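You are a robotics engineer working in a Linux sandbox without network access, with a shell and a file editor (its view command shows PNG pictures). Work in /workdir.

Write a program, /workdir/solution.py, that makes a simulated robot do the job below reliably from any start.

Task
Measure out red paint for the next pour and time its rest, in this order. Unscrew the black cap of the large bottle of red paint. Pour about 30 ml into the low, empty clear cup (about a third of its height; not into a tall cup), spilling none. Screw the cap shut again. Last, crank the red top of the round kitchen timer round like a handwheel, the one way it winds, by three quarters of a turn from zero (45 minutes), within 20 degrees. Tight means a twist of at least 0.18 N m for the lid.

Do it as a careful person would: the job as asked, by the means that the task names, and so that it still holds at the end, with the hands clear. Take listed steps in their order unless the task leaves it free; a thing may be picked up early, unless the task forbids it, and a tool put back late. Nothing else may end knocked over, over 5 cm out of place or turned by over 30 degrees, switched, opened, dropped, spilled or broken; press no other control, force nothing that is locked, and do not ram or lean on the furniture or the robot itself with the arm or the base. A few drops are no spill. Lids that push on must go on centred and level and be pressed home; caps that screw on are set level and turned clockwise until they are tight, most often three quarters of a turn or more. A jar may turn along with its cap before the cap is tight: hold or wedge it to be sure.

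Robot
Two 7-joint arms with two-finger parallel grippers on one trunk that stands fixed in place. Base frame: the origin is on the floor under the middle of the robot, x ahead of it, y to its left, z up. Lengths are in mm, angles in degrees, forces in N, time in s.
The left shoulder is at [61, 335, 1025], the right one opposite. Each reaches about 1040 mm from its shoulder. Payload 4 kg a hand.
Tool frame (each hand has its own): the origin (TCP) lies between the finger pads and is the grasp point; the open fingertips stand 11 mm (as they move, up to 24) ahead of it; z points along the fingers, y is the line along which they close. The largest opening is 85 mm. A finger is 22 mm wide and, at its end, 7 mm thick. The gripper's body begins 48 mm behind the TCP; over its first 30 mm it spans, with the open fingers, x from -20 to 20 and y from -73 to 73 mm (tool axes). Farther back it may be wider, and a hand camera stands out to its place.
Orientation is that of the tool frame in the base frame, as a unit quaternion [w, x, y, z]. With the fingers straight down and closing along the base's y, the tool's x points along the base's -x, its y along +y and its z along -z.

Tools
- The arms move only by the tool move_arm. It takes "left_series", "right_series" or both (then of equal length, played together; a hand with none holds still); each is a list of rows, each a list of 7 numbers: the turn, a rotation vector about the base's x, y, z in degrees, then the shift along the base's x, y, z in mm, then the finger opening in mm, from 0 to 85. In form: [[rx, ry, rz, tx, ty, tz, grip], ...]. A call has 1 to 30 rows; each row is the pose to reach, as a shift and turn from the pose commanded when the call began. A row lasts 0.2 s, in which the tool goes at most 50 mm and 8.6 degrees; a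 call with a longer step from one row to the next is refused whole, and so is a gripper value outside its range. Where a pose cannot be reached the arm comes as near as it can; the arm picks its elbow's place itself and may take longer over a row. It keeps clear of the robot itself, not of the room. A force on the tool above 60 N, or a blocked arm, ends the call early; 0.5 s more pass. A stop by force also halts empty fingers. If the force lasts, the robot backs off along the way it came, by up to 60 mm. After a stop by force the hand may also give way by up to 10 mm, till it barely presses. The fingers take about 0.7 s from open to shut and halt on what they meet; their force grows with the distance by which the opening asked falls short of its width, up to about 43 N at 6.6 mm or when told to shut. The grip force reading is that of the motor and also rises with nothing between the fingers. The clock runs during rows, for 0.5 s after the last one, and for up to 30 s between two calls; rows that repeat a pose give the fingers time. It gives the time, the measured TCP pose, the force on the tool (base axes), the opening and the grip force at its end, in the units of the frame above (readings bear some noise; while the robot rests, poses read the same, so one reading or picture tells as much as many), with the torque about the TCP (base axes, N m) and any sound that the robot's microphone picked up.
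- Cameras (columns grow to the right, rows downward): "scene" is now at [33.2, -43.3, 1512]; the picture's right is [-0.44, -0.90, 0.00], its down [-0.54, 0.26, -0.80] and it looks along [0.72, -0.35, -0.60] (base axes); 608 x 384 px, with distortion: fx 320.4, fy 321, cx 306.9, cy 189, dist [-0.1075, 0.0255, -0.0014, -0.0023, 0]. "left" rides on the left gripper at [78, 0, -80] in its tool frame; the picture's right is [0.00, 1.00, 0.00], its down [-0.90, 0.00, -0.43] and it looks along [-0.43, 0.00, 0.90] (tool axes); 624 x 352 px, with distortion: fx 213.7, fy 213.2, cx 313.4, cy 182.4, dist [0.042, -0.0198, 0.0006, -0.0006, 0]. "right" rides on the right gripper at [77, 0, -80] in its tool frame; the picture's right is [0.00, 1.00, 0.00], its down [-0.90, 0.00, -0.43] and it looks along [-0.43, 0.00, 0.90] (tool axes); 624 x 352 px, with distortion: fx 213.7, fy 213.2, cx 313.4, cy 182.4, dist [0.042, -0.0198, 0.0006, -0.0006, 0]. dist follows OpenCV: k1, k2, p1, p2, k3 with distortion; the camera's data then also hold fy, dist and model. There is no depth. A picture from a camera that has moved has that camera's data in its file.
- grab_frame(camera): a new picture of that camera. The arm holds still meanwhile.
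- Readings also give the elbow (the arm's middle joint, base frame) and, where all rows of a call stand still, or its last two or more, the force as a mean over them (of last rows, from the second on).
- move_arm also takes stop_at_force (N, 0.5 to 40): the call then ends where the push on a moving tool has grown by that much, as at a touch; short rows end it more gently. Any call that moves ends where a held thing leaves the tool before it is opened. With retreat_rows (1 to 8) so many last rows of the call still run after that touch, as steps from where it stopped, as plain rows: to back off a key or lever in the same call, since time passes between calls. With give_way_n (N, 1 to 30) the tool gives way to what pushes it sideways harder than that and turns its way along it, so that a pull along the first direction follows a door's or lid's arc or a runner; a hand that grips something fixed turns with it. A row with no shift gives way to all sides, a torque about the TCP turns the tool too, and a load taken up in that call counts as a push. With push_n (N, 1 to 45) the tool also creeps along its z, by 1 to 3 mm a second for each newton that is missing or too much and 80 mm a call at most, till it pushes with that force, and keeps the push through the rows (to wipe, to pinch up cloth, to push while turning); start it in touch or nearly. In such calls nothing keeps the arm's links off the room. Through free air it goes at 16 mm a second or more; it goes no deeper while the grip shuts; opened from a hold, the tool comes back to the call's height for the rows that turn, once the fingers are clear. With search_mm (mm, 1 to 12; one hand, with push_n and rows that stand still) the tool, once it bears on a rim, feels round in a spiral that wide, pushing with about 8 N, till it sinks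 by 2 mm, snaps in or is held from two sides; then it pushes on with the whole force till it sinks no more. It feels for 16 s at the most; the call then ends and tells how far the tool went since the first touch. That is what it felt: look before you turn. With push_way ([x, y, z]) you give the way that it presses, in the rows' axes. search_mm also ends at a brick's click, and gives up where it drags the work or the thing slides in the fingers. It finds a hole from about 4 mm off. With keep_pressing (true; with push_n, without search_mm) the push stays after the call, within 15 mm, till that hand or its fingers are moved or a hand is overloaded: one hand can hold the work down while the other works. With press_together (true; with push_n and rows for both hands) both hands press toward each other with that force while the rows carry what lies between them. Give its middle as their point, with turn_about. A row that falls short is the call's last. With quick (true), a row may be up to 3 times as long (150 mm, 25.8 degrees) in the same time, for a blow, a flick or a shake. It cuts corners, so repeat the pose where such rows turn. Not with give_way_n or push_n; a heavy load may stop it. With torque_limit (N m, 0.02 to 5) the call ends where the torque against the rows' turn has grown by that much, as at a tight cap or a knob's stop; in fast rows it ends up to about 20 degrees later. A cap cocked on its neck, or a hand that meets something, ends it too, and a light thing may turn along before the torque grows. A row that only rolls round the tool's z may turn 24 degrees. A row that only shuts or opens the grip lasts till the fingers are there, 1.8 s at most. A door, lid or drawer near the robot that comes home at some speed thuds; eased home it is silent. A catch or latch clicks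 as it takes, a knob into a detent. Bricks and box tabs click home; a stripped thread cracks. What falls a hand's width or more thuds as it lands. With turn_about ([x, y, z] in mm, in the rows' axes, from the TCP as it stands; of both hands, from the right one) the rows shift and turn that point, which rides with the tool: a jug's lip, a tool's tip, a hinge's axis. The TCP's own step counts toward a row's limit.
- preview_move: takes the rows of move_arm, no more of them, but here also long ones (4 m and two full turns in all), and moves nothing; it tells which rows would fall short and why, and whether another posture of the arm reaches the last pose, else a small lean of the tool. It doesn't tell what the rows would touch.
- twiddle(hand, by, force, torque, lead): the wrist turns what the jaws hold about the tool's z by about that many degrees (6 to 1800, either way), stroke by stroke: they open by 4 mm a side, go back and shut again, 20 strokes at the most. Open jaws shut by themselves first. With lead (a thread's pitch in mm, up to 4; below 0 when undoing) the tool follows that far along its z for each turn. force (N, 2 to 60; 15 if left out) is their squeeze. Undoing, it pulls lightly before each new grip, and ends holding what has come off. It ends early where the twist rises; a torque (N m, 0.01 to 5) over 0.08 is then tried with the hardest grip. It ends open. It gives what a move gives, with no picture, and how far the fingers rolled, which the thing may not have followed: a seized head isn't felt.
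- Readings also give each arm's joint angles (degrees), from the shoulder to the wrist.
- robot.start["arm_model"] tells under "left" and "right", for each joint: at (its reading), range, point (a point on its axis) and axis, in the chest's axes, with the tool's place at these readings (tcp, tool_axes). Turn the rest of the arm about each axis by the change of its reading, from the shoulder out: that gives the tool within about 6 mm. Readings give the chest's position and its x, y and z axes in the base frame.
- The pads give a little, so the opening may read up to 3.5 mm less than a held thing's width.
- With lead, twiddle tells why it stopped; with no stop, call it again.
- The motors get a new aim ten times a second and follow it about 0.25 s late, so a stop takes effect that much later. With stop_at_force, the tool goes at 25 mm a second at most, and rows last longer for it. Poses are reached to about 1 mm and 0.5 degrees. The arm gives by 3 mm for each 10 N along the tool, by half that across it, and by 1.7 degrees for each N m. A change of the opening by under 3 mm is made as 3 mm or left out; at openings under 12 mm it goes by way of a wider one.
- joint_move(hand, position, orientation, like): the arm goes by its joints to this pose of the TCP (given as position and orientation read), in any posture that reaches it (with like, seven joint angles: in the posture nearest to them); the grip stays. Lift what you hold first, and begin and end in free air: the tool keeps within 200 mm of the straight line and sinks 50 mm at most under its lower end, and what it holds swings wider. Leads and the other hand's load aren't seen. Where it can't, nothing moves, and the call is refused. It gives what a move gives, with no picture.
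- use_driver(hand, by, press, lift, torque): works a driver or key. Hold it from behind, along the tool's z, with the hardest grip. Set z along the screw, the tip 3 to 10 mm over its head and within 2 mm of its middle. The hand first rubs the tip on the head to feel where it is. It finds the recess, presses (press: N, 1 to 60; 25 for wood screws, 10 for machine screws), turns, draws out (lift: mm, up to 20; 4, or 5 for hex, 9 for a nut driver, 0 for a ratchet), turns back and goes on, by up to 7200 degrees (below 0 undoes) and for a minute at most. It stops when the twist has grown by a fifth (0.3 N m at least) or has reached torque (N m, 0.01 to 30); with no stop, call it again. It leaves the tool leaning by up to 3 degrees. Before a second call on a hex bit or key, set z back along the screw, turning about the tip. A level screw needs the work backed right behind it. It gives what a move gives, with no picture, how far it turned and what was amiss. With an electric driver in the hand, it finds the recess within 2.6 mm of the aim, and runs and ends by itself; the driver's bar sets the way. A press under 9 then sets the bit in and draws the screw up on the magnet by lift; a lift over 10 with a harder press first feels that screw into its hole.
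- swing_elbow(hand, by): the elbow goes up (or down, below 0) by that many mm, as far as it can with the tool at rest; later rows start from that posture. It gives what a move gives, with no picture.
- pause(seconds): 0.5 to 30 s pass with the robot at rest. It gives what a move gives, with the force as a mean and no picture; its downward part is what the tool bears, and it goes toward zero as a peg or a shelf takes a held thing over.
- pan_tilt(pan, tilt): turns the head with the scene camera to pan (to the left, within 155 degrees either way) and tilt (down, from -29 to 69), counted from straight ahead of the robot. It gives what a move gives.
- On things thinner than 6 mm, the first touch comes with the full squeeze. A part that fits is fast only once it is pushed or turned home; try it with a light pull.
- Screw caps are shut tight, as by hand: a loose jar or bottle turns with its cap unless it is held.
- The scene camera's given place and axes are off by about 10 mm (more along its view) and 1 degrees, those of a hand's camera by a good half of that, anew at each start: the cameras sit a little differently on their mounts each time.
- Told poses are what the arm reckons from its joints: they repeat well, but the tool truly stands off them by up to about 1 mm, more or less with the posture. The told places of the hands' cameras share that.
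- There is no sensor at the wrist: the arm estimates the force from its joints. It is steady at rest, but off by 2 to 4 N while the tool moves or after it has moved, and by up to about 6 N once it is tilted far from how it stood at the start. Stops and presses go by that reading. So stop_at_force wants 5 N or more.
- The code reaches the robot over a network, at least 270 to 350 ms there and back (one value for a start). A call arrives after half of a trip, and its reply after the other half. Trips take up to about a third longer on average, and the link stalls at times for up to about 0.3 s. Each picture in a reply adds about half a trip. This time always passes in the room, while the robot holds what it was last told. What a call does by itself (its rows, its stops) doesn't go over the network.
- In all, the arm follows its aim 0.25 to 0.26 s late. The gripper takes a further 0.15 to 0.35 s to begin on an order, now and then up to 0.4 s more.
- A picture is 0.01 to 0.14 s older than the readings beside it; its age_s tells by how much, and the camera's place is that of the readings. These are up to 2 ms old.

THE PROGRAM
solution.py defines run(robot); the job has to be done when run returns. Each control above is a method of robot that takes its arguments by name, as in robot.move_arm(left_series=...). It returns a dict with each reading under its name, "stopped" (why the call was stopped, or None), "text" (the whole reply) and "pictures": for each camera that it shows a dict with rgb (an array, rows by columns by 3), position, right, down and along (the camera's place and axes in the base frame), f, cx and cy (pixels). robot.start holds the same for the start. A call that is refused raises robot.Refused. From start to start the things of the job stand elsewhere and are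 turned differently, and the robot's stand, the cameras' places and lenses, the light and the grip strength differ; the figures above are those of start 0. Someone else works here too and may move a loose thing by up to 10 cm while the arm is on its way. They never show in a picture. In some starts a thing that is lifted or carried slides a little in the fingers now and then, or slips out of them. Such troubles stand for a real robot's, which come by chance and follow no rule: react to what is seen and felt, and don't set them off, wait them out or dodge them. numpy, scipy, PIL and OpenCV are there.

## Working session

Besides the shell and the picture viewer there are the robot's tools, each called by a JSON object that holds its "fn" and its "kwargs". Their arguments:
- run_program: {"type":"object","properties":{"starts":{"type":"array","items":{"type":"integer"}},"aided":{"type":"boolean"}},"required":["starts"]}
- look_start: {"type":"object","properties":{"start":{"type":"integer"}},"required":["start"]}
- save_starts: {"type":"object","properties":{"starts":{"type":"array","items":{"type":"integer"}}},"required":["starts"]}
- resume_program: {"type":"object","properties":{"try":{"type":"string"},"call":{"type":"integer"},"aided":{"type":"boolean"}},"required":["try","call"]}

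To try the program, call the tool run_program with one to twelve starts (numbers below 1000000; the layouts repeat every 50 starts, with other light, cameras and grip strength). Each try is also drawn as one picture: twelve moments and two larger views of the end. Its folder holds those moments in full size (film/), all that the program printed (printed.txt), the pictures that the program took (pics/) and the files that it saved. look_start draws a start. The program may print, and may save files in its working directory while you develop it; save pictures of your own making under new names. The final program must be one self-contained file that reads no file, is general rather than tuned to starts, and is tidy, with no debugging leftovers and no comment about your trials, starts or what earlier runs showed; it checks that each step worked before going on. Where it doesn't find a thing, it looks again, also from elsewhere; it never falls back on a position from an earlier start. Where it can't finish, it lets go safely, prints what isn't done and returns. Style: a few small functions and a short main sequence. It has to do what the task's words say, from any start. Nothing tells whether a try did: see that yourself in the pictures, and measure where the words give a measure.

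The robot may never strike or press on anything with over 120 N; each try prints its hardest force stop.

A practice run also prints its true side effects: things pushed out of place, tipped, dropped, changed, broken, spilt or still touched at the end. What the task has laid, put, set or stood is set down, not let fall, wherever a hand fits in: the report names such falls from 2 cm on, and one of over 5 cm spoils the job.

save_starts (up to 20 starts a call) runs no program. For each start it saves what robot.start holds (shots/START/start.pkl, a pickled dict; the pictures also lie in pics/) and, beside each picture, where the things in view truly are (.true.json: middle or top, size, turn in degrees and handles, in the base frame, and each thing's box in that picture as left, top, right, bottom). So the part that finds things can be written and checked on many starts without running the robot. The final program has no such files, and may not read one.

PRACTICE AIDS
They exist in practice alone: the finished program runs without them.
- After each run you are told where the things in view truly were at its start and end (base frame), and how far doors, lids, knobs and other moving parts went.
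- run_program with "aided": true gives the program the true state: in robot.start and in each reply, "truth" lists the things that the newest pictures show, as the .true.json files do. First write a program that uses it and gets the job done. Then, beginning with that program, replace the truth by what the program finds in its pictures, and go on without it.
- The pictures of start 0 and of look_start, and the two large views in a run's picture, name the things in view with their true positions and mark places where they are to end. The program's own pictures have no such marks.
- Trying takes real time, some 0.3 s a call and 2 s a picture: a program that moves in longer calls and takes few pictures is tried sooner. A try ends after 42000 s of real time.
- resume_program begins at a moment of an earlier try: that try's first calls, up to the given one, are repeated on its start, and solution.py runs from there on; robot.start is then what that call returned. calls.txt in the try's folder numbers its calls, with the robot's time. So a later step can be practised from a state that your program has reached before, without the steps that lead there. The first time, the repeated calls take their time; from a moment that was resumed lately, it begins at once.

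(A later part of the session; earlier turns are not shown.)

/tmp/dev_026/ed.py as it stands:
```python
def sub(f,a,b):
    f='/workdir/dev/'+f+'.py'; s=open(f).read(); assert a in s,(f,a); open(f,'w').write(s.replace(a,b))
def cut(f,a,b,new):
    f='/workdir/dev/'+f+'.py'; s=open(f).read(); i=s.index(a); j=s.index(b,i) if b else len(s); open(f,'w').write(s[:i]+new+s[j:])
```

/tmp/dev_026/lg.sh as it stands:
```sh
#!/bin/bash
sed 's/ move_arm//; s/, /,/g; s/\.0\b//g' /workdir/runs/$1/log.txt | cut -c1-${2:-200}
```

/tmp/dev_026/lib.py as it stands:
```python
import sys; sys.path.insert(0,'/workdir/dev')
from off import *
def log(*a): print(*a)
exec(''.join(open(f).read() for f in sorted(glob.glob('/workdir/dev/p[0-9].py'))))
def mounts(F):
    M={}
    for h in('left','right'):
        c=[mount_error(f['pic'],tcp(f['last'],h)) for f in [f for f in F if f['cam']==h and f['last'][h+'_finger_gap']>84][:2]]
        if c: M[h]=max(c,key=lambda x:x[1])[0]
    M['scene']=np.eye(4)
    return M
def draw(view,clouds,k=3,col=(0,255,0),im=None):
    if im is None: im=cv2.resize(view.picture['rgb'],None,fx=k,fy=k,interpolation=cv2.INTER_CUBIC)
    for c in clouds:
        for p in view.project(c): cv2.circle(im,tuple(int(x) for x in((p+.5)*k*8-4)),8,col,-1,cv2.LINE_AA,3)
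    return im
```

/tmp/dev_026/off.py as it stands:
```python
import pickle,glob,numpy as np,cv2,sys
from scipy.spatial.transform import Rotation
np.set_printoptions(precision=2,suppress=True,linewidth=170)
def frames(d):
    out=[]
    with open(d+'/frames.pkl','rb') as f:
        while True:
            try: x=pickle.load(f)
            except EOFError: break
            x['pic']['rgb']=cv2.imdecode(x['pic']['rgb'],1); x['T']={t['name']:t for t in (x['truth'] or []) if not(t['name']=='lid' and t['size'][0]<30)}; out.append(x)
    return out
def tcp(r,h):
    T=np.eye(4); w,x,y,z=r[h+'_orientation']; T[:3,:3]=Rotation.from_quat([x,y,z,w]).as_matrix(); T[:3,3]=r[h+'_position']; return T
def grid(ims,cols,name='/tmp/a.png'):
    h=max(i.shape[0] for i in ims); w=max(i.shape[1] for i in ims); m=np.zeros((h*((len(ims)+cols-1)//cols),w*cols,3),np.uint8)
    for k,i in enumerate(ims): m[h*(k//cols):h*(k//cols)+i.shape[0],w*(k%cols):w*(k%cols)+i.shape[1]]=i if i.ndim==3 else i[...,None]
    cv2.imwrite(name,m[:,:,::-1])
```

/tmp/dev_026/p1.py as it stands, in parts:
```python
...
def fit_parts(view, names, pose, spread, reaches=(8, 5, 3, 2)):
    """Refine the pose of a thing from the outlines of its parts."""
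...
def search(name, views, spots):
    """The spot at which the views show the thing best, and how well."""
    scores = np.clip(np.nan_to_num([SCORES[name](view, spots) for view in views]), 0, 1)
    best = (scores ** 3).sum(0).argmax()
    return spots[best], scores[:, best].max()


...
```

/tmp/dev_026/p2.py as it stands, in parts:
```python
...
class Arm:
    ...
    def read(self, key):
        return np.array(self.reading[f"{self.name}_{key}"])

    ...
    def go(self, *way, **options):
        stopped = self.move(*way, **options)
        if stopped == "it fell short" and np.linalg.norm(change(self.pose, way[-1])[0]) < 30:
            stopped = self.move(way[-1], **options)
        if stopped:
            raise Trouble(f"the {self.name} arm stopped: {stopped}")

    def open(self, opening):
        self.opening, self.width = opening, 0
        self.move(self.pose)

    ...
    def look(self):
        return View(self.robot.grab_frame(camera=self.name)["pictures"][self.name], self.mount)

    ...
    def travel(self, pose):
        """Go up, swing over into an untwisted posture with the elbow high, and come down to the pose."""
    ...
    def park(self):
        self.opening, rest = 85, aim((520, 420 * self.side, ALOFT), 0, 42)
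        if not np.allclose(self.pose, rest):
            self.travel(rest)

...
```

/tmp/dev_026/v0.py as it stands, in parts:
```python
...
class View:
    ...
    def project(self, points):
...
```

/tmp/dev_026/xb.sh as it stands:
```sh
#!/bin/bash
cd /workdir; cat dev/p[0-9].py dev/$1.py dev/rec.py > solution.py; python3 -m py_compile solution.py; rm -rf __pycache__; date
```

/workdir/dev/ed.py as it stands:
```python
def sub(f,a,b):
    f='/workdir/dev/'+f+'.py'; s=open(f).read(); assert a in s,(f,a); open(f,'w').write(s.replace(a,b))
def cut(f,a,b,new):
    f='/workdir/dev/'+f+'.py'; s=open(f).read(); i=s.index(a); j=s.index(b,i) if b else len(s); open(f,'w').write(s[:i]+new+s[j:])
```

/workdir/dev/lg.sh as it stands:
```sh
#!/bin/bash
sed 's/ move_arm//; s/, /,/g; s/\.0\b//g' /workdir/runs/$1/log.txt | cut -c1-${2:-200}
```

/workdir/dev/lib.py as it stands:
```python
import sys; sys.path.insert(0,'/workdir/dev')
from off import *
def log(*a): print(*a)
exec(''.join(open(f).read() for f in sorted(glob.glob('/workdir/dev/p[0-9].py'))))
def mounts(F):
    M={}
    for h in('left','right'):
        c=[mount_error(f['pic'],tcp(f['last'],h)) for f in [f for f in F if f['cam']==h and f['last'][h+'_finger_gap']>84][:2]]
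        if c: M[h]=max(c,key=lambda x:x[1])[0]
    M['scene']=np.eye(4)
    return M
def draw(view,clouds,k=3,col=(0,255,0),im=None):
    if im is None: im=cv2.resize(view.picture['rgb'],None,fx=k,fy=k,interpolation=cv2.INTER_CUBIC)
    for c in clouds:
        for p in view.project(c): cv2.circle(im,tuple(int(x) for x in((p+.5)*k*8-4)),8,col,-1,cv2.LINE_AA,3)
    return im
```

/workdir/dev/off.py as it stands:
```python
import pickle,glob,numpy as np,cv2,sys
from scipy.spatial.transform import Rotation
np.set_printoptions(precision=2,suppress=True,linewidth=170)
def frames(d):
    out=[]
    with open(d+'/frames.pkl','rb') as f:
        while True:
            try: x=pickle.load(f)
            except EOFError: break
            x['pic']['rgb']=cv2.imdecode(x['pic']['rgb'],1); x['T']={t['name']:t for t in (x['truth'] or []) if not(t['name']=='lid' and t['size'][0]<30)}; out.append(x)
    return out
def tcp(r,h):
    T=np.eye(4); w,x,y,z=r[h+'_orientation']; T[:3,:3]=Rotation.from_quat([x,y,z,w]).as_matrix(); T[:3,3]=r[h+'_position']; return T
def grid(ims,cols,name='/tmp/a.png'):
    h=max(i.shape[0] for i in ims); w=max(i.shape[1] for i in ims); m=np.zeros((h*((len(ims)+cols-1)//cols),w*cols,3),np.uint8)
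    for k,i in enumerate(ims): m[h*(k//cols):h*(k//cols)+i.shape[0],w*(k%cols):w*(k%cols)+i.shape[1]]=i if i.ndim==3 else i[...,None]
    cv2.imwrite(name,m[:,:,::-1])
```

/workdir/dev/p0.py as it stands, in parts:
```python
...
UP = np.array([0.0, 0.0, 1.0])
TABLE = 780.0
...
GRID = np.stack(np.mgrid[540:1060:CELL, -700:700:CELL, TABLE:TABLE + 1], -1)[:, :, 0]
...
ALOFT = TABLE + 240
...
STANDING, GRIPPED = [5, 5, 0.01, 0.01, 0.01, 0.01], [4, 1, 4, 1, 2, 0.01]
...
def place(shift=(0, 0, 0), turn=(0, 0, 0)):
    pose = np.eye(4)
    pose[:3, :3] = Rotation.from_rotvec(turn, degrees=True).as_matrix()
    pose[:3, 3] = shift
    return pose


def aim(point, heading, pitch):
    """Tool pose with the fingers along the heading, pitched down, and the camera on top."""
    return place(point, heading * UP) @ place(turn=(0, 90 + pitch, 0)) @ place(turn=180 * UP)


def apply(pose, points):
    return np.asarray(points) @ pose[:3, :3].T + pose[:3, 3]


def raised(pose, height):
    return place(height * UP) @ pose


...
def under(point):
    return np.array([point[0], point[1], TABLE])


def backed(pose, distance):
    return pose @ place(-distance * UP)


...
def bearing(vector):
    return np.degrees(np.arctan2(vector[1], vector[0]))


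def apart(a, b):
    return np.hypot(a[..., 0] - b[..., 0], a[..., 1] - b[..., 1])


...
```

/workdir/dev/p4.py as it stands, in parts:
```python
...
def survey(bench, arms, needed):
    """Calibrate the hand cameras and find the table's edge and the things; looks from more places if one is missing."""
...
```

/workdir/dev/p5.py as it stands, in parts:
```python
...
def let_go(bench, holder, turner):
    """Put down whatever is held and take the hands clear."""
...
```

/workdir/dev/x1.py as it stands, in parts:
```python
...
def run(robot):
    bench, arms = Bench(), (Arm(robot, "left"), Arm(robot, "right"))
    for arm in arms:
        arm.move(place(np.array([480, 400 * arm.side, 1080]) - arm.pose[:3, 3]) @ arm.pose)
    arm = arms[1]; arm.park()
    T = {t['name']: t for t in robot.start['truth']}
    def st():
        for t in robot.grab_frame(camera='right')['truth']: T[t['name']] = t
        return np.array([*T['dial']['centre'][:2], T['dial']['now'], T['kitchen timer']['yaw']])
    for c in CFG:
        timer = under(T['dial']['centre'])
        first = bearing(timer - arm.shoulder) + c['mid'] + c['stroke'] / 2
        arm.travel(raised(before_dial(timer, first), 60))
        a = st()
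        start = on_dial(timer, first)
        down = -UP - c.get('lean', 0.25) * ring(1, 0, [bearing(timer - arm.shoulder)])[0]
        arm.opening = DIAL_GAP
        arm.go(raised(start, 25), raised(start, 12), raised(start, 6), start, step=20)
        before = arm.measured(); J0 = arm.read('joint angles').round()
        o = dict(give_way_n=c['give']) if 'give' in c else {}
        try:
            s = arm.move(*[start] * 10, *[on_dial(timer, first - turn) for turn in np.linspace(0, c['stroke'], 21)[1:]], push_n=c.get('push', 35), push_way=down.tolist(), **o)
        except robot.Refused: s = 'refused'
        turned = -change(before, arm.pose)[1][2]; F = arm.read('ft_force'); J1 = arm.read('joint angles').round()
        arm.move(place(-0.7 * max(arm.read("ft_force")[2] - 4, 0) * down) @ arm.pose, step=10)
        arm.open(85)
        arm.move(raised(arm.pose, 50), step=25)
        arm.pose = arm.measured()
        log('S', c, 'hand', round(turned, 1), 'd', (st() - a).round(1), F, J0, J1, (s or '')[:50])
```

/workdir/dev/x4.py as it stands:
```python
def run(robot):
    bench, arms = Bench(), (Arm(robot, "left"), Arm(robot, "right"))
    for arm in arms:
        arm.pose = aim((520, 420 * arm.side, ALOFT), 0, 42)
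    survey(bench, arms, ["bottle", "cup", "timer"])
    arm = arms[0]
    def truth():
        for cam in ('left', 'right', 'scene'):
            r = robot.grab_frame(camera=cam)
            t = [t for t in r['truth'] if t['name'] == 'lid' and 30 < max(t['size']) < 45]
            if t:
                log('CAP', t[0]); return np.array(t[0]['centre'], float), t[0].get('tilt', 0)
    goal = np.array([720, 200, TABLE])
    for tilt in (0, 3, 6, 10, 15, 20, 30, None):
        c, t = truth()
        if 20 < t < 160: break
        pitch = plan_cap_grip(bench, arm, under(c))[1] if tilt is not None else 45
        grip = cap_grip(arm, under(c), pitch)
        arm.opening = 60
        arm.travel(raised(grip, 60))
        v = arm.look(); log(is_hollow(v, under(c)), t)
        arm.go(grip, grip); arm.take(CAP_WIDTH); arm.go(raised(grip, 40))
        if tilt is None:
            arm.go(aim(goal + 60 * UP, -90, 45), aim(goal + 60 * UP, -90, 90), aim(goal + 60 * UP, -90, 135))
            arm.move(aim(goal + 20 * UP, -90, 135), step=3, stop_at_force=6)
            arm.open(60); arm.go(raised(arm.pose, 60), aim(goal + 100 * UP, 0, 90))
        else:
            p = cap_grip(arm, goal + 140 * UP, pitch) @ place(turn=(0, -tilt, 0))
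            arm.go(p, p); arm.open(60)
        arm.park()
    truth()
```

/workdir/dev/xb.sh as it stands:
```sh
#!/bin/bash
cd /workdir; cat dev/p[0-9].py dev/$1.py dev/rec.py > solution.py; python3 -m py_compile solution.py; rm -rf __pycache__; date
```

```bash
cd /workdir && sed -i 's/for tilt in (0, 3, 6, 10, 15, 20, 30, None):/for tilt in (None,):/' dev/x4.py && cat >> dev/x4.py <<'E'
    c, t = truth()
    bench.places['cap'] = under(c)
    survey(bench, arms, ["bottle", "cup", "timer"])
    arm.opening = 60
    for pitch, h in ((90, 0), (90, 50), (60, -20), (45, 0), (45, -60)):
        p = raised(backed(aim(under(c) + 14 * UP, h, pitch), 12), 60)
        arm.travel(p); arm.look()
    arm.park()
E
dev/xb.sh x4
```

```text
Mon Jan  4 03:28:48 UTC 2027
```

{"fn": "resume_program", "kwargs": {"try": "027_start28", "call": 113, "aided": true}}

```text
start 28: the program crashed; ended at 331 s after 18 calls; force stops 0; side effects: stock crimson/cap is still touched; picture: runs/029_start28/film.png
truly, at the start (base frame, mm): large paint bottle middle [756.0, 263.0, 854.0], turned 33.0 degrees; clean paint cup middle [673.0, -19.0, 802.0], turned -167.0 degrees; dial middle [720.0, -463.0, 828.0], turned to 0.0 degrees (shut 0.0, open 355.0); lid middle [756.0, 263.0, 921.0], turned 33.0 degrees
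truly, at the end (base frame, mm): large paint bottle middle [687.0, -241.0, 854.0], turned 14.0 degrees; clean paint cup middle [673.0, -19.0, 802.0], turned -167.0 degrees; dial middle [725.0, -463.0, 828.0], turned to 1.0 degrees (shut 0.0, open 355.0); lid middle [718.0, 213.0, 829.0], turned -41.0 degrees; lid middle [948.0, 304.0, 850.0], turned -78.0 degrees; small paint bottle middle [948.0, 304.0, 820.0], turned -78.0 degrees; lid middle [958.0, 369.0, 850.0], turned -118.0 degrees; small paint bottle middle [958.0, 369.0, 820.0], turned -118.0 degrees; lid middle [1011.0, 267.0, 850.0], turned -23.0 degrees; small paint bottle middle [1011.0, 267.0, 820.0], turned -23.0 degrees; paint caddy middle [991.0, 325.0, 800.0], turned -93.0 degrees; kitchen timer middle [725.0, -463.0, 797.0], turned -75.0 degrees; lid middle [1047.0, 265.0, 850.0], turned -123.0 degrees; small paint bottle middle [1047.0, 265.0, 820.0], turned -123.0 degrees; lid middle [1041.0, 312.0, 850.0], turned -73.0 degrees; small paint bottle middle [1041.0, 312.0, 820.0], turned -73.0 degrees
truly, parts that move: dial turns from 0 (shut) to 355 (open) degrees: 0 at the start, 0 to 1 on the way, 1 at the end
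Traceback (most recent call last):
  File "solution.py", line 1081, in run
    _run(_Rec(robot))
    ~~~~^^^^^^^^^^^^^
  File "solution.py", line 1033, in run
    arm.go(aim(goal + 60 * UP, -90, 45), aim(goal + 60 * UP, -90, 90), aim(goal + 60 * UP, -90, 135))
    ~~~~~~^^^^^^^^^^^^^^^^^^^^^^^^^^^^^^^^^^^^^^^^^^^^^^^^^^^^^^^^^^^^^^^^^^^^^^^^^^^^^^^^^^^^^^^^^^^
  File "solution.py", line 357, in go
    raise Trouble(f"the {self.name} arm stopped: {stopped}")
<run_path>.Trouble: the left arm stopped: it fell short
```

```bash
cd /workdir && d=$(ls -d runs/029*); grep -E "^CAP|^hollow|^True|^False|^survey" $d/log.txt | cut -c1-250; tail -5 $d/printed.txt; tail -2 $d/calls.txt; cat > /tmp/v.py <<'E'
exec(open('/workdir/dev/lib.py').read())
F=frames(glob.glob('runs/029*')[0]); ims=[]
c=[f['T']['lid']['centre'] for f in F if 'lid' in f['T']][-1]
for f in F[-9:]:
    v=View(f['pic'],np.eye(4)); p=v.project(np.array(c)).astype(int); print(f['n'],f['who'],p)
    im=np.pad(f['pic']['rgb'],((300,300),(300,300),(0,0)))[p[1]+240:p[1]+360,p[0]+240:p[0]+360]
    if im.size: ims.append(cv2.resize((255*(im/255.)**0.6).astype(np.uint8),None,fx=2.5,fy=2.5,interpolation=cv2.INTER_CUBIC))
grid(ims,5)
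E
python3 /tmp/v.py
```

```text
survey {'timer': ([722.5, -457.5], 1.0), 'bottle': ([690.0, -242.5], 1.0), 'cup': ([675.0, -17.5], 0.9900000095367432)}
CAP {'name': 'lid', 'centre': [673.0, 117.0, 790.0], 'size': [36.0, 36.0, 21.0], 'yaw': -14.0, 'tilt': 0, 'foot_top_z': [780.0, 801.0]}
hollow [33. 35.] 42.0 167.0
False 0
    arm.go(aim(goal + 60 * UP, -90, 45), aim(goal + 60 * UP, -90, 90), aim(goal + 60 * UP, -90, 135))
    ~~~~~~^^^^^^^^^^^^^^^^^^^^^^^^^^^^^^^^^^^^^^^^^^^^^^^^^^^^^^^^^^^^^^^^^^^^^^^^^^^^^^^^^^^^^^^^^^^
  File "solution.py", line 357, in go
    raise Trouble(f"the {self.name} arm stopped: {stopped}")
<run_path>.Trouble: the left arm stopped: it fell short
130 329.9 s move_arm
131 330.9 s move_arm
2 survey>look [290 174]
4 survey>look [488 171]
6 survey>look [219 134]
8 survey>look [  8 171]
9 truth [488 171]
13 look [312 244]
```

View /tmp/a.png

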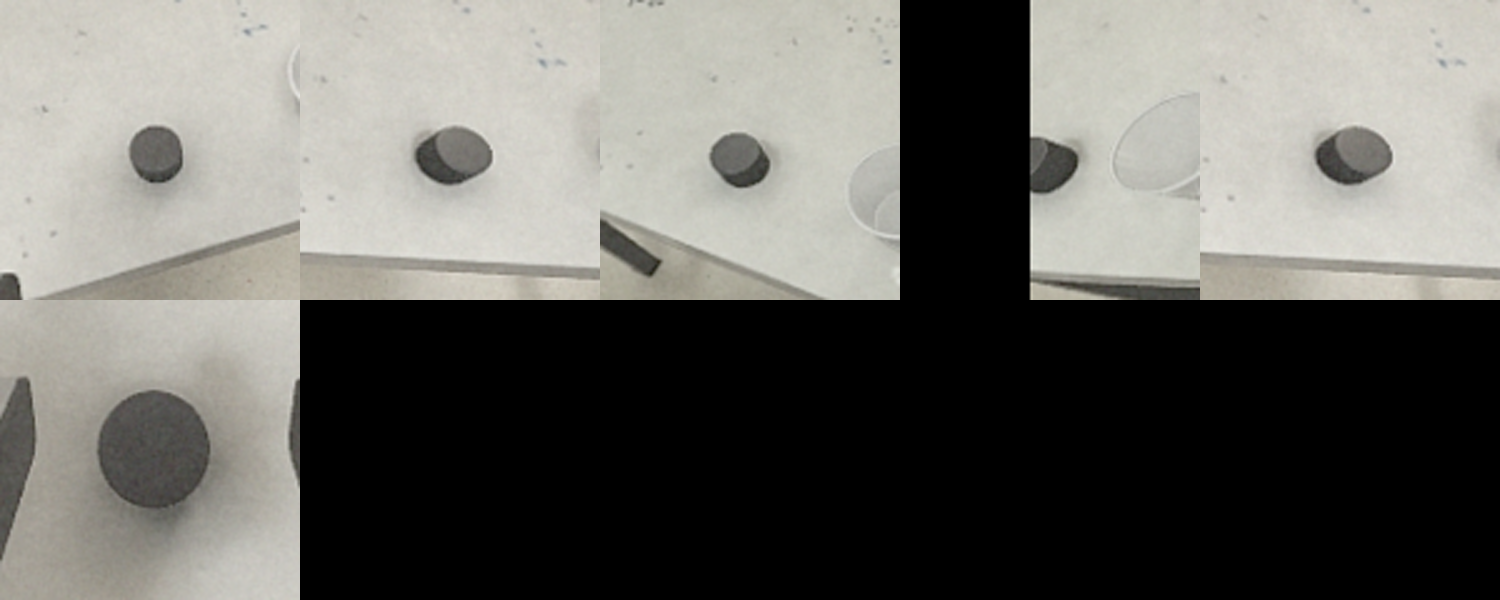

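```bash
cd /workdir && python3 - <<'E'
exec(open('/workdir/dev/ed.py').read())
sub('x4','if tilt is not None else 45','if tilt is not None else 25')
sub('x4','aim(goal + 60 * UP, -90, 45), aim(goal + 60 * UP, -90, 90), aim(goal + 60 * UP, -90, 135))','raised(grip, 41)); arm.travel(aim(goal + 60 * UP, 0, 90)); arm.go(aim(goal + 60 * UP, 70, 90), aim(goal + 60 * UP, 120, 115))')
sub('x4','aim(goal + 20 * UP, -90, 135)','aim(goal + 20 * UP, 120, 115)')
sub('x4','[720, 200, TABLE]','[700, 200, TABLE]')
E
dev/xb.sh x4
```

```text
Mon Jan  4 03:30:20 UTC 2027
```

{"fn": "resume_program", "kwargs": {"try": "027_start28", "call": 113, "aided": true}}

```text
start 28: the program crashed; ended at 333 s after 20 calls; force stops 0; side effects: none; picture: runs/030_start28/film.png
truly, at the start (base frame, mm): large paint bottle middle [756.0, 263.0, 854.0], turned 33.0 degrees; clean paint cup middle [673.0, -19.0, 802.0], turned -167.0 degrees; dial middle [720.0, -463.0, 828.0], turned to 0.0 degrees (shut 0.0, open 355.0); lid middle [756.0, 263.0, 921.0], turned 33.0 degrees
truly, at the end (base frame, mm): large paint bottle middle [687.0, -241.0, 854.0], turned 14.0 degrees; clean paint cup middle [673.0, -19.0, 802.0], turned -167.0 degrees; dial middle [725.0, -463.0, 828.0], turned to 1.0 degrees (shut 0.0, open 355.0); lid middle [673.0, 116.0, 790.0], turned -7.0 degrees; lid middle [948.0, 304.0, 850.0], turned -78.0 degrees; small paint bottle middle [948.0, 304.0, 820.0], turned -78.0 degrees; kitchen timer middle [725.0, -463.0, 797.0], turned -75.0 degrees; lid middle [958.0, 369.0, 850.0], turned -118.0 degrees; small paint bottle middle [958.0, 369.0, 820.0], turned -118.0 degrees; lid middle [1011.0, 267.0, 850.0], turned -23.0 degrees; small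 paint bottle middle [1011.0, 267.0, 820.0], turned -23.0 degrees; paint caddy middle [991.0, 325.0, 800.0], turned -93.0 degrees; lid middle [1047.0, 265.0, 850.0], turned -123.0 degrees; small paint bottle middle [1047.0, 265.0, 820.0], turned -123.0 degrees; lid middle [1041.0, 312.0, 850.0], turned -73.0 degrees; small paint bottle middle [1041.0, 312.0, 820.0], turned -73.0 degrees
truly, parts that move: dial turns from 0 (shut) to 355 (open) degrees: 0 at the start, 0 to 1 on the way, 1 at the end
Traceback (most recent call last):
  File "solution.py", line 1081, in run
    _run(_Rec(robot))
    ~~~~^^^^^^^^^^^^^
  File "solution.py", line 1033, in run
    arm.go(raised(grip, 41)); arm.travel(aim(goal + 60 * UP, 0, 90)); arm.go(aim(goal + 60 * UP, 70, 90), aim(goal + 60 * UP, 120, 115))
                              ~~~~~~~~~~^^^^^^^^^^^^^^^^^^^^^^^^^^^^
  File "solution.py", line 410, in travel
    self.go(pose)
    ~~~~~~~^^^^^^
  File "solution.py", line 353, in go
    stopped = self.move(*way, **options)
  File "solution.py", line 347, in move
    raise Trouble(f"the {self.name} hand lost what it held")
<run_path>.Trouble: the left hand lost what it held
```

```bash
cd /workdir && d=$(ls -d runs/030*); grep -E "^CAP|^hollow|^True|^False|^survey" $d/log.txt | cut -c1-250; tail -5 $d/printed.txt; tail -2 $d/calls.txt; sed -i 's/029/030/' /tmp/v.py; python3 /tmp/v.py
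```

```text
survey {'cup': ([675.0, -17.5], 0.9900000095367432), 'timer': ([722.5, -460.0], 1.0), 'bottle': ([690.0, -242.5], 1.0)}
CAP {'name': 'lid', 'centre': [673.0, 117.0, 790.0], 'size': [36.0, 36.0, 21.0], 'yaw': -14.0, 'tilt': 0, 'foot_top_z': [780.0, 801.0]}
hollow [46. 51.] 52.0 166.0
False 0
  File "solution.py", line 353, in go
    stopped = self.move(*way, **options)
  File "solution.py", line 347, in move
    raise Trouble(f"the {self.name} hand lost what it held")
<run_path>.Trouble: the left hand lost what it held
132 330.4 s joint_move
133 332.8 s move_arm
2 survey>look [290 174]
4 survey>look [488 171]
6 survey>look [218 135]
8 survey>look [  6 171]
9 truth [488 171]
13 look [313 274]
```

View /tmp/a.png

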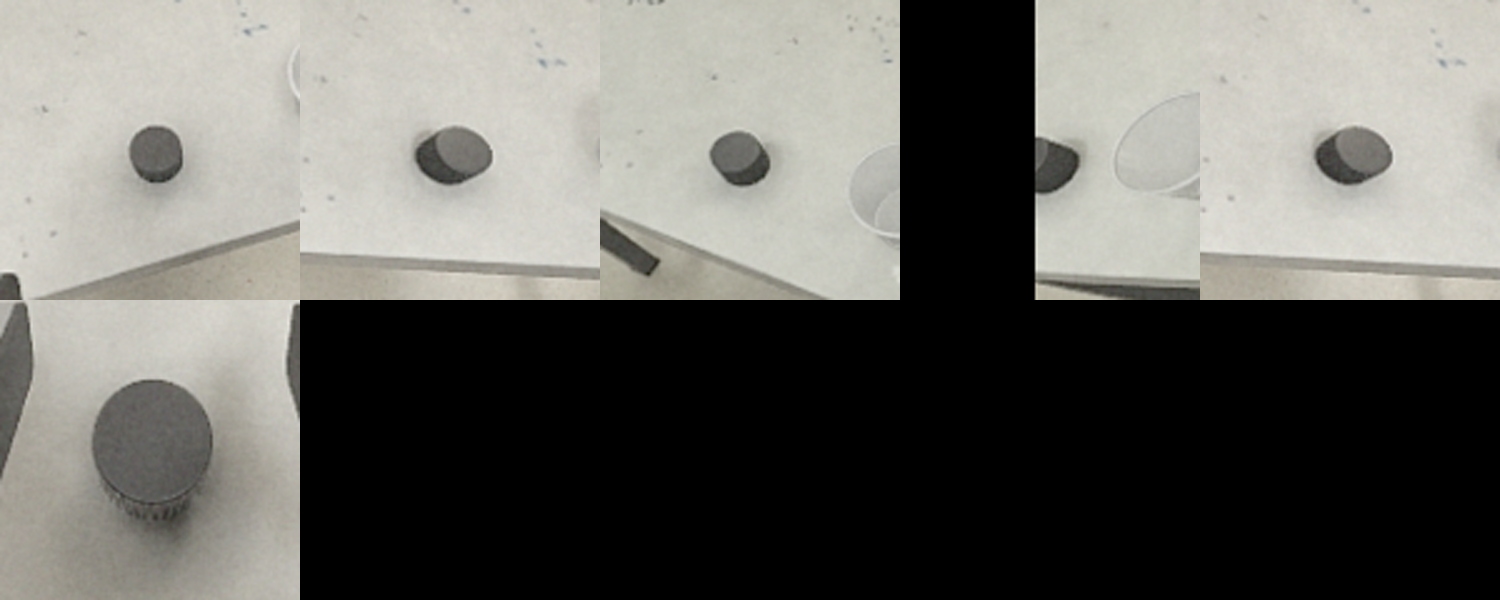

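```bash
cd /workdir && dev/lg.sh 030_start28 230 | tail -18
```

```text
CAP {'name': 'lid','centre': [673,117,790],'size': [36,36,21],'yaw': -14,'tilt': 0,'foot_top_z': [780,801]}
#10 t=312.5 travel left p=[535.6,425.5,1020.2] F=[-1.3,0.6,0.4] T=[-0.09,0.11,-0.17] gap=60.4 J=[-80,15,-68,127,-10,1,29] 
#11 t=317.3 travel joint_move left p=[662.5,120.1,1020.3] F=[-1.6,0.3,1] T=[-0.05,0.22,0] gap=60.4 J=[6,26,-17,120,-9,-30,14] 
#12 t=319.1 travel left p=[662.8,120.8,860.9] F=[-2.4,0.5,3.6] T=[0.14,0.54,0.06] gap=60.4 J=[8,50,-14,123,-4,-58,13] 
hollow [46. 51.] 52 166
False 0
#14 t=320.9  left p=[662.8,120.4,800.4] F=[-1.5,0.1,2.1] T=[0.1,0.29,-0.06] gap=60.4 J=[9,60,-13,121,-1,-65,12] 
#15 t=323 take left p=[662.8,120.6,800.8] F=[-1.5,0.1,2.2] T=[0.1,0.3,-0.05] gap=35.5 J=[9,60,-13,121,-2,-65,12] 
#15   truth lid [673,116,791] y-14 t0 
#16 t=324.2  left p=[662.5,120.9,841] F=[-1.5,-1.2,0.3] T=[0.1,0.18,0.14] gap=35.5 J=[9,53,-14,123,-3,-60,12] 
#16   truth lid [673,116,830] y-14 t0 
#17 t=325.2  left p=[662.7,120.6,842] F=[-1.8,-0.6,-0.7] T=[0,0.08,0.17] gap=35.5 J=[9,53,-14,123,-3,-60,12] 
#17   truth lid [673,116,832] y-14 t0 
#18 t=327.2 travel left p=[662.8,121.4,1019.7] F=[-2.4,0.3,1.8] T=[0.01,0.25,-0.06] gap=35.5 J=[7,26,-15,120,-8,-30,12] 
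#18   truth lid [673,116,1009] y-14 t0 
#19 t=330.4 travel joint_move left p=[702.1,107.9,988.3] F=[-0.7,-1.3,1.4] T=[0.21,0.37,0.02] gap=0 J=[13,29,-7,101,-9,1,13] heard: thud / stopped (left hand): the held thing left the tool; the commanded pose is now the measured o
#19   truth lid [673,116,790] y-7 t0 
#20 t=332.8 travel left p=[700,200.6,840.7] F=[-0.9,-0.9,-0.1] T=[0.21,-0.02,-0.01] gap=0 J=[16,58,12,51,-11,72,-6] 
```

```bash
cd /workdir && python3 - <<'E'
exec(open('/workdir/dev/ed.py').read())
sub('x4','arm.travel(aim(goal + 60 * UP, 0, 90))','arm.go(aim(goal + 60 * UP, -15, 90))')
E
dev/xb.sh x4
```

```text
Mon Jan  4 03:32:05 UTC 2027
```

{"fn": "resume_program", "kwargs": {"try": "027_start28", "call": 113, "aided": true}}

```text
start 28: the program crashed; ended at 332 s after 19 calls; force stops 0; side effects: none; picture: runs/031_start28/film.png
truly, at the start (base frame, mm): large paint bottle middle [756.0, 263.0, 854.0], turned 33.0 degrees; clean paint cup middle [673.0, -19.0, 802.0], turned -167.0 degrees; dial middle [720.0, -463.0, 828.0], turned to 0.0 degrees (shut 0.0, open 355.0); lid middle [756.0, 263.0, 921.0], turned 33.0 degrees
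truly, at the end (base frame, mm): 
truly, parts that move: dial turns from 0 (shut) to 355 (open) degrees: 0 at the start, 0 to 1 on the way, 1 at the end
Traceback (most recent call last):
  File "solution.py", line 1081, in run
    _run(_Rec(robot))
    ~~~~^^^^^^^^^^^^^
  File "solution.py", line 1033, in run
    arm.go(raised(grip, 41)); arm.go(aim(goal + 60 * UP, -15, 90)); arm.go(aim(goal + 60 * UP, 70, 90), aim(goal + 60 * UP, 120, 115))
                                                                    ~~~~~~^^^^^^^^^^^^^^^^^^^^^^^^^^^^^^^^^^^^^^^^^^^^^^^^^^^^^^^^^^^^
  File "solution.py", line 353, in go
    stopped = self.move(*way, **options)
  File "solution.py", line 347, in move
    raise Trouble(f"the {self.name} hand lost what it held")
<run_path>.Trouble: the left hand lost what it held
```

```bash
cd /workdir && d=$(ls -d runs/031*); grep -E "^CAP|^hollow|^True|^False|^survey" $d/log.txt | cut -c1-250; tail -5 $d/printed.txt; tail -2 $d/calls.txt; sed -i 's/030/031/' /tmp/v.py; python3 /tmp/v.py
```

```text
survey {'bottle': ([687.5, -240.0], 0.9700000286102295), 'cup': ([675.0, -17.5], 0.9900000095367432), 'timer': ([722.5, -457.5], 0.9900000095367432)}
CAP {'name': 'lid', 'centre': [673.0, 117.0, 790.0], 'size': [36.0, 36.0, 21.0], 'yaw': -14.0, 'tilt': 0, 'foot_top_z': [780.0, 801.0]}
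hollow [46. 51.] 52.0 166.0
False 0
  File "solution.py", line 353, in go
    stopped = self.move(*way, **options)
  File "solution.py", line 347, in move
    raise Trouble(f"the {self.name} hand lost what it held")
<run_path>.Trouble: the left hand lost what it held
131 327.6 s move_arm
132 331.4 s move_arm
2 survey>look [290 174]
4 survey>look [488 171]
6 survey>look [218 134]
8 survey>look [  8 170]
9 truth [487 171]
13 look [313 273]
```

```bash
cd /workdir && dev/lg.sh 031_start28 230 | tail -3; dev/lg.sh 026_start23 150 | grep -E "^survey|lay_cap|open_bottle>unscrew " | head; grep -n -m1 "pour>carry" runs/026_start23/log.txt | cut -c1-100
```

```text
#18 t=327.6  left p=[699.7,200.2,839.6] F=[-0.1,-1.4,0.4] T=[0.3,0.11,0.01] gap=35.5 J=[14,58,8,52,-7,71,7] 
#18   truth lid [695,200,824] y-4 t65 
#19 t=331.4  left p=[700.2,200.2,840.5] F=[0.5,-0.5,-0.4] T=[0.19,0.29,-0.01] gap=0 J=[18,57,24,56,-28,70,-78] stopped in row 16 (left hand): the held thing left the tool; the commanded pose is now the measured one
survey {'timer': ([780,-370],1),'bottle': ([720,-22.5],0.6700000166893005),'cup': ([920,-10],0.9399999976158142)}
survey {'bottle': ([715,-17.5],0.8999999761581421),'cup': ([917.5,-10],1),'timer': ([780,-367.5],1)}
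#55 t=126.6 open_bottle>unscrew right p=[697.4,-259.8,935.2] F=[-0.6,1,0.4] T=[-0.12,-0.03,0.2] gap=60.4 J=[12,52,17,47,-14,83,7] 
#58 t=156.1 open_bottle>unscrew right p=[697.9,-260.3,961.5] F=[1.1,-0.9,-1.3] T=[0.12,0.14,0.02] gap=36 J=[0,52,-20,43,16,87,154] 
#59 t=160.9 open_bottle>lay_cap right p=[690.9,-500.1,813.7] F=[-1.3,-1.4,0.9] T=[0.12,-0.23,0.02] gap=36 J=[-23,61,-20,53,18,69,173] 
#60 t=162.9 open_bottle>lay_cap right p=[690.6,-500,804.6] F=[-1.7,-1.3,2.1] T=[0.07,-0.25,0.09] gap=36 J=[-23,61,-20,53,19,68,172] 
#61 t=164.4 open_bottle>lay_cap>withdraw>open right p=[690.5,-500.1,802.4] F=[0.3,-0.8,0.5] T=[0.12,0.07,0.27] gap=60.8 J=[-23,61,-20,54,19,67,172] 
#62 t=165.9 open_bottle>lay_cap>withdraw right p=[691,-500.1,831] F=[-0.4,0.4,-0.3] T=[-0.2,-0.02,0.17] gap=60.8 J=[-23,60,-20,52,18,71,173] 
#63 t=172.8 open_bottle>lay_cap>withdraw>park>travel right p=[662.6,-492.5,1020.1] F=[0.6,-0.2,-1.6] T=[0.04,0.22,0.11] gap=85.2 J=[-14,47,6,40,-5,93,
#64 t=174.1 open_bottle>lay_cap>withdraw>park>travel right p=[662.1,-492.2,1020.3] F=[1.8,0.2,0] T=[-0.03,0.19,0.09] gap=85.2 J=[-13,47,8,40,-6,93,12]
78:#68 t=184.2 pour>carry move_arm left p=[697.7, -259.8, 900.4] F=[-4.3, -2.9, -3.8] T=[-0.39, -0.2
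```

```bash
cd /workdir && python3 - <<'E'
exec(open('/workdir/dev/ed.py').read())
sub('x4','''    for arm in arms:
        arm.pose = aim((520, 420 * arm.side, ALOFT), 0, 42)
''','''    arms[0].open(75)
    let_go(bench, *arms)
''')
sub('x4','arm = arms[0]','arm = arms[1]')
sub('x4','[700, 200, TABLE]','[700, -520, TABLE]')
sub('x4','((90, 0), (90, 50), (60, -20), (45, 0), (45, -60))','((90, 0), (90, -50), (60, -20), (45, 0), (45, 40))')
sub('x4','70, 90)','-70, 90)')
sub('x4','120, 115)','-110, 115)')
E
dev/xb.sh x4
```

```text
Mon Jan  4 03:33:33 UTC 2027
```

{"fn": "resume_program", "kwargs": {"try": "026_start23", "call": 66, "aided": true}}

```text
start 23: the program ran to its end; ended at 325 s after 67 calls; force stops 0; side effects: none; picture: runs/032_start23/film.png
truly, at the start (base frame, mm): large paint bottle middle [711.0, -19.0, 854.0], turned 101.0 degrees; clean paint cup middle [916.0, -9.0, 802.0], turned -16.0 degrees; dial middle [778.0, -370.0, 828.0], turned to 0.0 degrees (shut 0.0, open 355.0); lid middle [711.0, -19.0, 921.0], turned 101.0 degrees; kitchen timer middle [778.0, -370.0, 797.0], turned -162.0 degrees
truly, at the end (base frame, mm): large paint bottle middle [698.0, -260.0, 854.0], turned 90.0 degrees; clean paint cup middle [916.0, -9.0, 802.0], turned -16.0 degrees; dial middle [778.0, -370.0, 828.0], turned to 0.0 degrees (shut 0.0, open 355.0); lid middle [702.0, -511.0, 798.0], turned -20.0 degrees; kitchen timer middle [778.0, -370.0, 797.0], turned -162.0 degrees
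truly, parts that move: dial turns from 0 (shut) to 355 (open) degrees: 0 at the start, 0 to 0 on the way, 0 at the end
```

```bash
cd /workdir && d=$(ls -d runs/032*); grep -E "^CAP|^hollow|^True|^False|^survey" $d/log.txt | cut -c1-250; tail -2 $d/calls.txt; sed -i 's/031/032/' /tmp/v.py; python3 /tmp/v.py
```

```text
survey {'bottle': ([702.5, -265.0], 0.9700000286102295), 'cup': ([920.0, -10.0], 0.9800000190734863), 'timer': ([780.0, -372.5], 0.9599999785423279)}
CAP {'name': 'lid', 'centre': [690.0, -499.0, 790.0], 'size': [36.0, 36.0, 21.0], 'yaw': 70.0, 'tilt': 0, 'foot_top_z': [780.0, 801.0]}
hollow [35. 43.] 47.0 167.0
False 0
CAP {'name': 'lid', 'centre': [702.0, -511.0, 798.0], 'size': [36.0, 36.0, 21.0], 'yaw': -20.0, 'tilt': 90, 'foot_top_z': [778.0, 818.0]}
CAP {'name': 'lid', 'centre': [702.0, -511.0, 798.0], 'size': [36.0, 36.0, 21.0], 'yaw': -20.0, 'tilt': 90, 'foot_top_z': [778.0, 818.0]}
survey {'cup': ([920.0, -10.0], 0.8399999737739563), 'timer': ([780.0, -372.5], 0.9599999785423279), 'cap': ([707.5, -522.5], 1.0), 'bottle': ([700.0, -265.0], 0.9800000190734863)}
132 323.5 s joint_move
133 324.6 s move_arm
38 survey>look [566  69]
40 survey>look [674 163]
42 survey>look [592 237]
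44 survey>look [365 154]
48 look [313 188]
52 look [313 188]
56 look [313 223]
60 look [314 242]
64 look [313 243]
```

View /tmp/a.png

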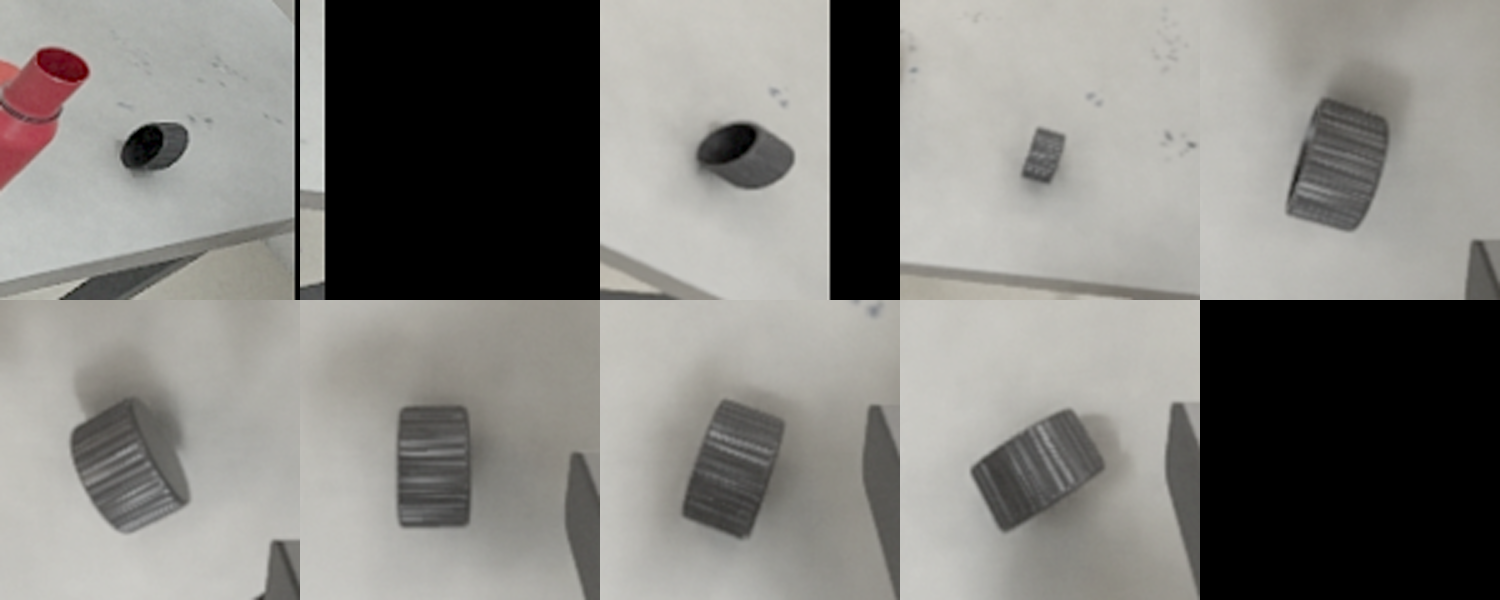

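```bash
cd /workdir && cat > dev/tside.py <<'E'
exec(open('/workdir/dev/lib.py').read())
import time,re
def log(*a): pass
def side(view,spot):
    lies = [place(spot + 18 * UP, yaw * UP) @ place((-10.4, 0, 0), (0, 90, 0)) for yaw in range(0, 180, 30)]
    return max((fit_parts(view, ["loose cap"], lie, [0.01, 8, 8, 15, 0.01, 0.01], (16, 12, 8, 5, 3, 2)) for lie in lies), key=lambda fit: fit[1])
F=frames('runs/032_start23'); M=mounts(F)
for f in F[-5:]:
    v=View(f['pic'],M[f['cam']]); s0=np.array([707.5,-522.5,TABLE]); sp=GRID.reshape(-1,3); spot,score=search('cap',[v],sp[apart(sp,s0)<22])
    t=time.time(); p,s=side(v,spot); q,s2=fit_parts(v,['loose cap'],place(spot),STANDING)
    print(spot,round(score,2),'side',apply(p,10.4*UP),round(bearing(p[:3,2])),round(s,2),'flat',round(s2,2),round(time.time()-t,1))
for d in ['runs/026_start28','runs/027_start28','runs/025_start19','runs/025_start8','runs/026_start5']:
    F=frames(d); M=mounts(F); f=[f for f in F if 'fetch_cap' in f['who'] and 'look' in f['who']][0]
    L=[l for l in open(d+'/log.txt') if l.startswith('locate cap')][0]
    spot=np.array([*map(float,re.findall(r'\[([^]]*)\]',L)[0].split()),TABLE]); v=View(f['pic'],M[f['cam']])
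    p,s=side(v,spot); q,s2=fit_parts(v,['loose cap'],place(spot),STANDING); q3,s3=fit_parts(v,['loose cap'],place(spot),STANDING,(16, 12, 8, 5, 3, 2)); print(d,spot,'side',round(s,2),'flat',round(s2,2),q[:2,3],round(s3,2),q3[:2,3])
E
python3 dev/tside.py
```

```text
[ 697.5 -510.   780. ] 0.75 side [ 702.29 -511.    798.  ] 70 0.99 flat 0.3 0.3
[ 702.5 -507.5  780. ] 0.98 side [ 702.85 -510.22  798.  ] 71 0.87 flat 0.4 0.3
[ 697.5 -512.5  780. ] 0.74 side [ 703.24 -511.21  798.  ] 70 0.99 flat 0.28 0.3
[ 705.  -512.5  780. ] 0.8 side [ 703.2  -511.39  798.  ] 70 0.98 flat 0.25 0.3
[ 705. -510.  780.] 0.87 side [ 702.83 -511.61  798.  ] 70 0.99 flat 0.3 0.3
runs/026_start28 [ 690. -425.  780.] side 0.44 flat 0.79 [ 682.34 -428.95] 0.79 [ 682.34 -428.95]
runs/027_start28 [ 680.  -432.5  780. ] side 0.35 flat 0.58 [ 683.45 -429.77] 0.59 [ 683.45 -429.77]
runs/025_start19 [ 617.5 -472.5  780. ] side 0.29 flat 0.58 [ 616.65 -469.76] 0.58 [ 616.66 -469.76]
runs/025_start8 [742.5 400.  780. ] side 0.43 flat 0.85 [742.45 399.02] 0.85 [742.45 399.03]
runs/026_start5 [ 755.  -382.5  780. ] side 0.49 flat 0.99 [ 754.38 -379.77] 0.99 [ 754.37 -379.77]
```

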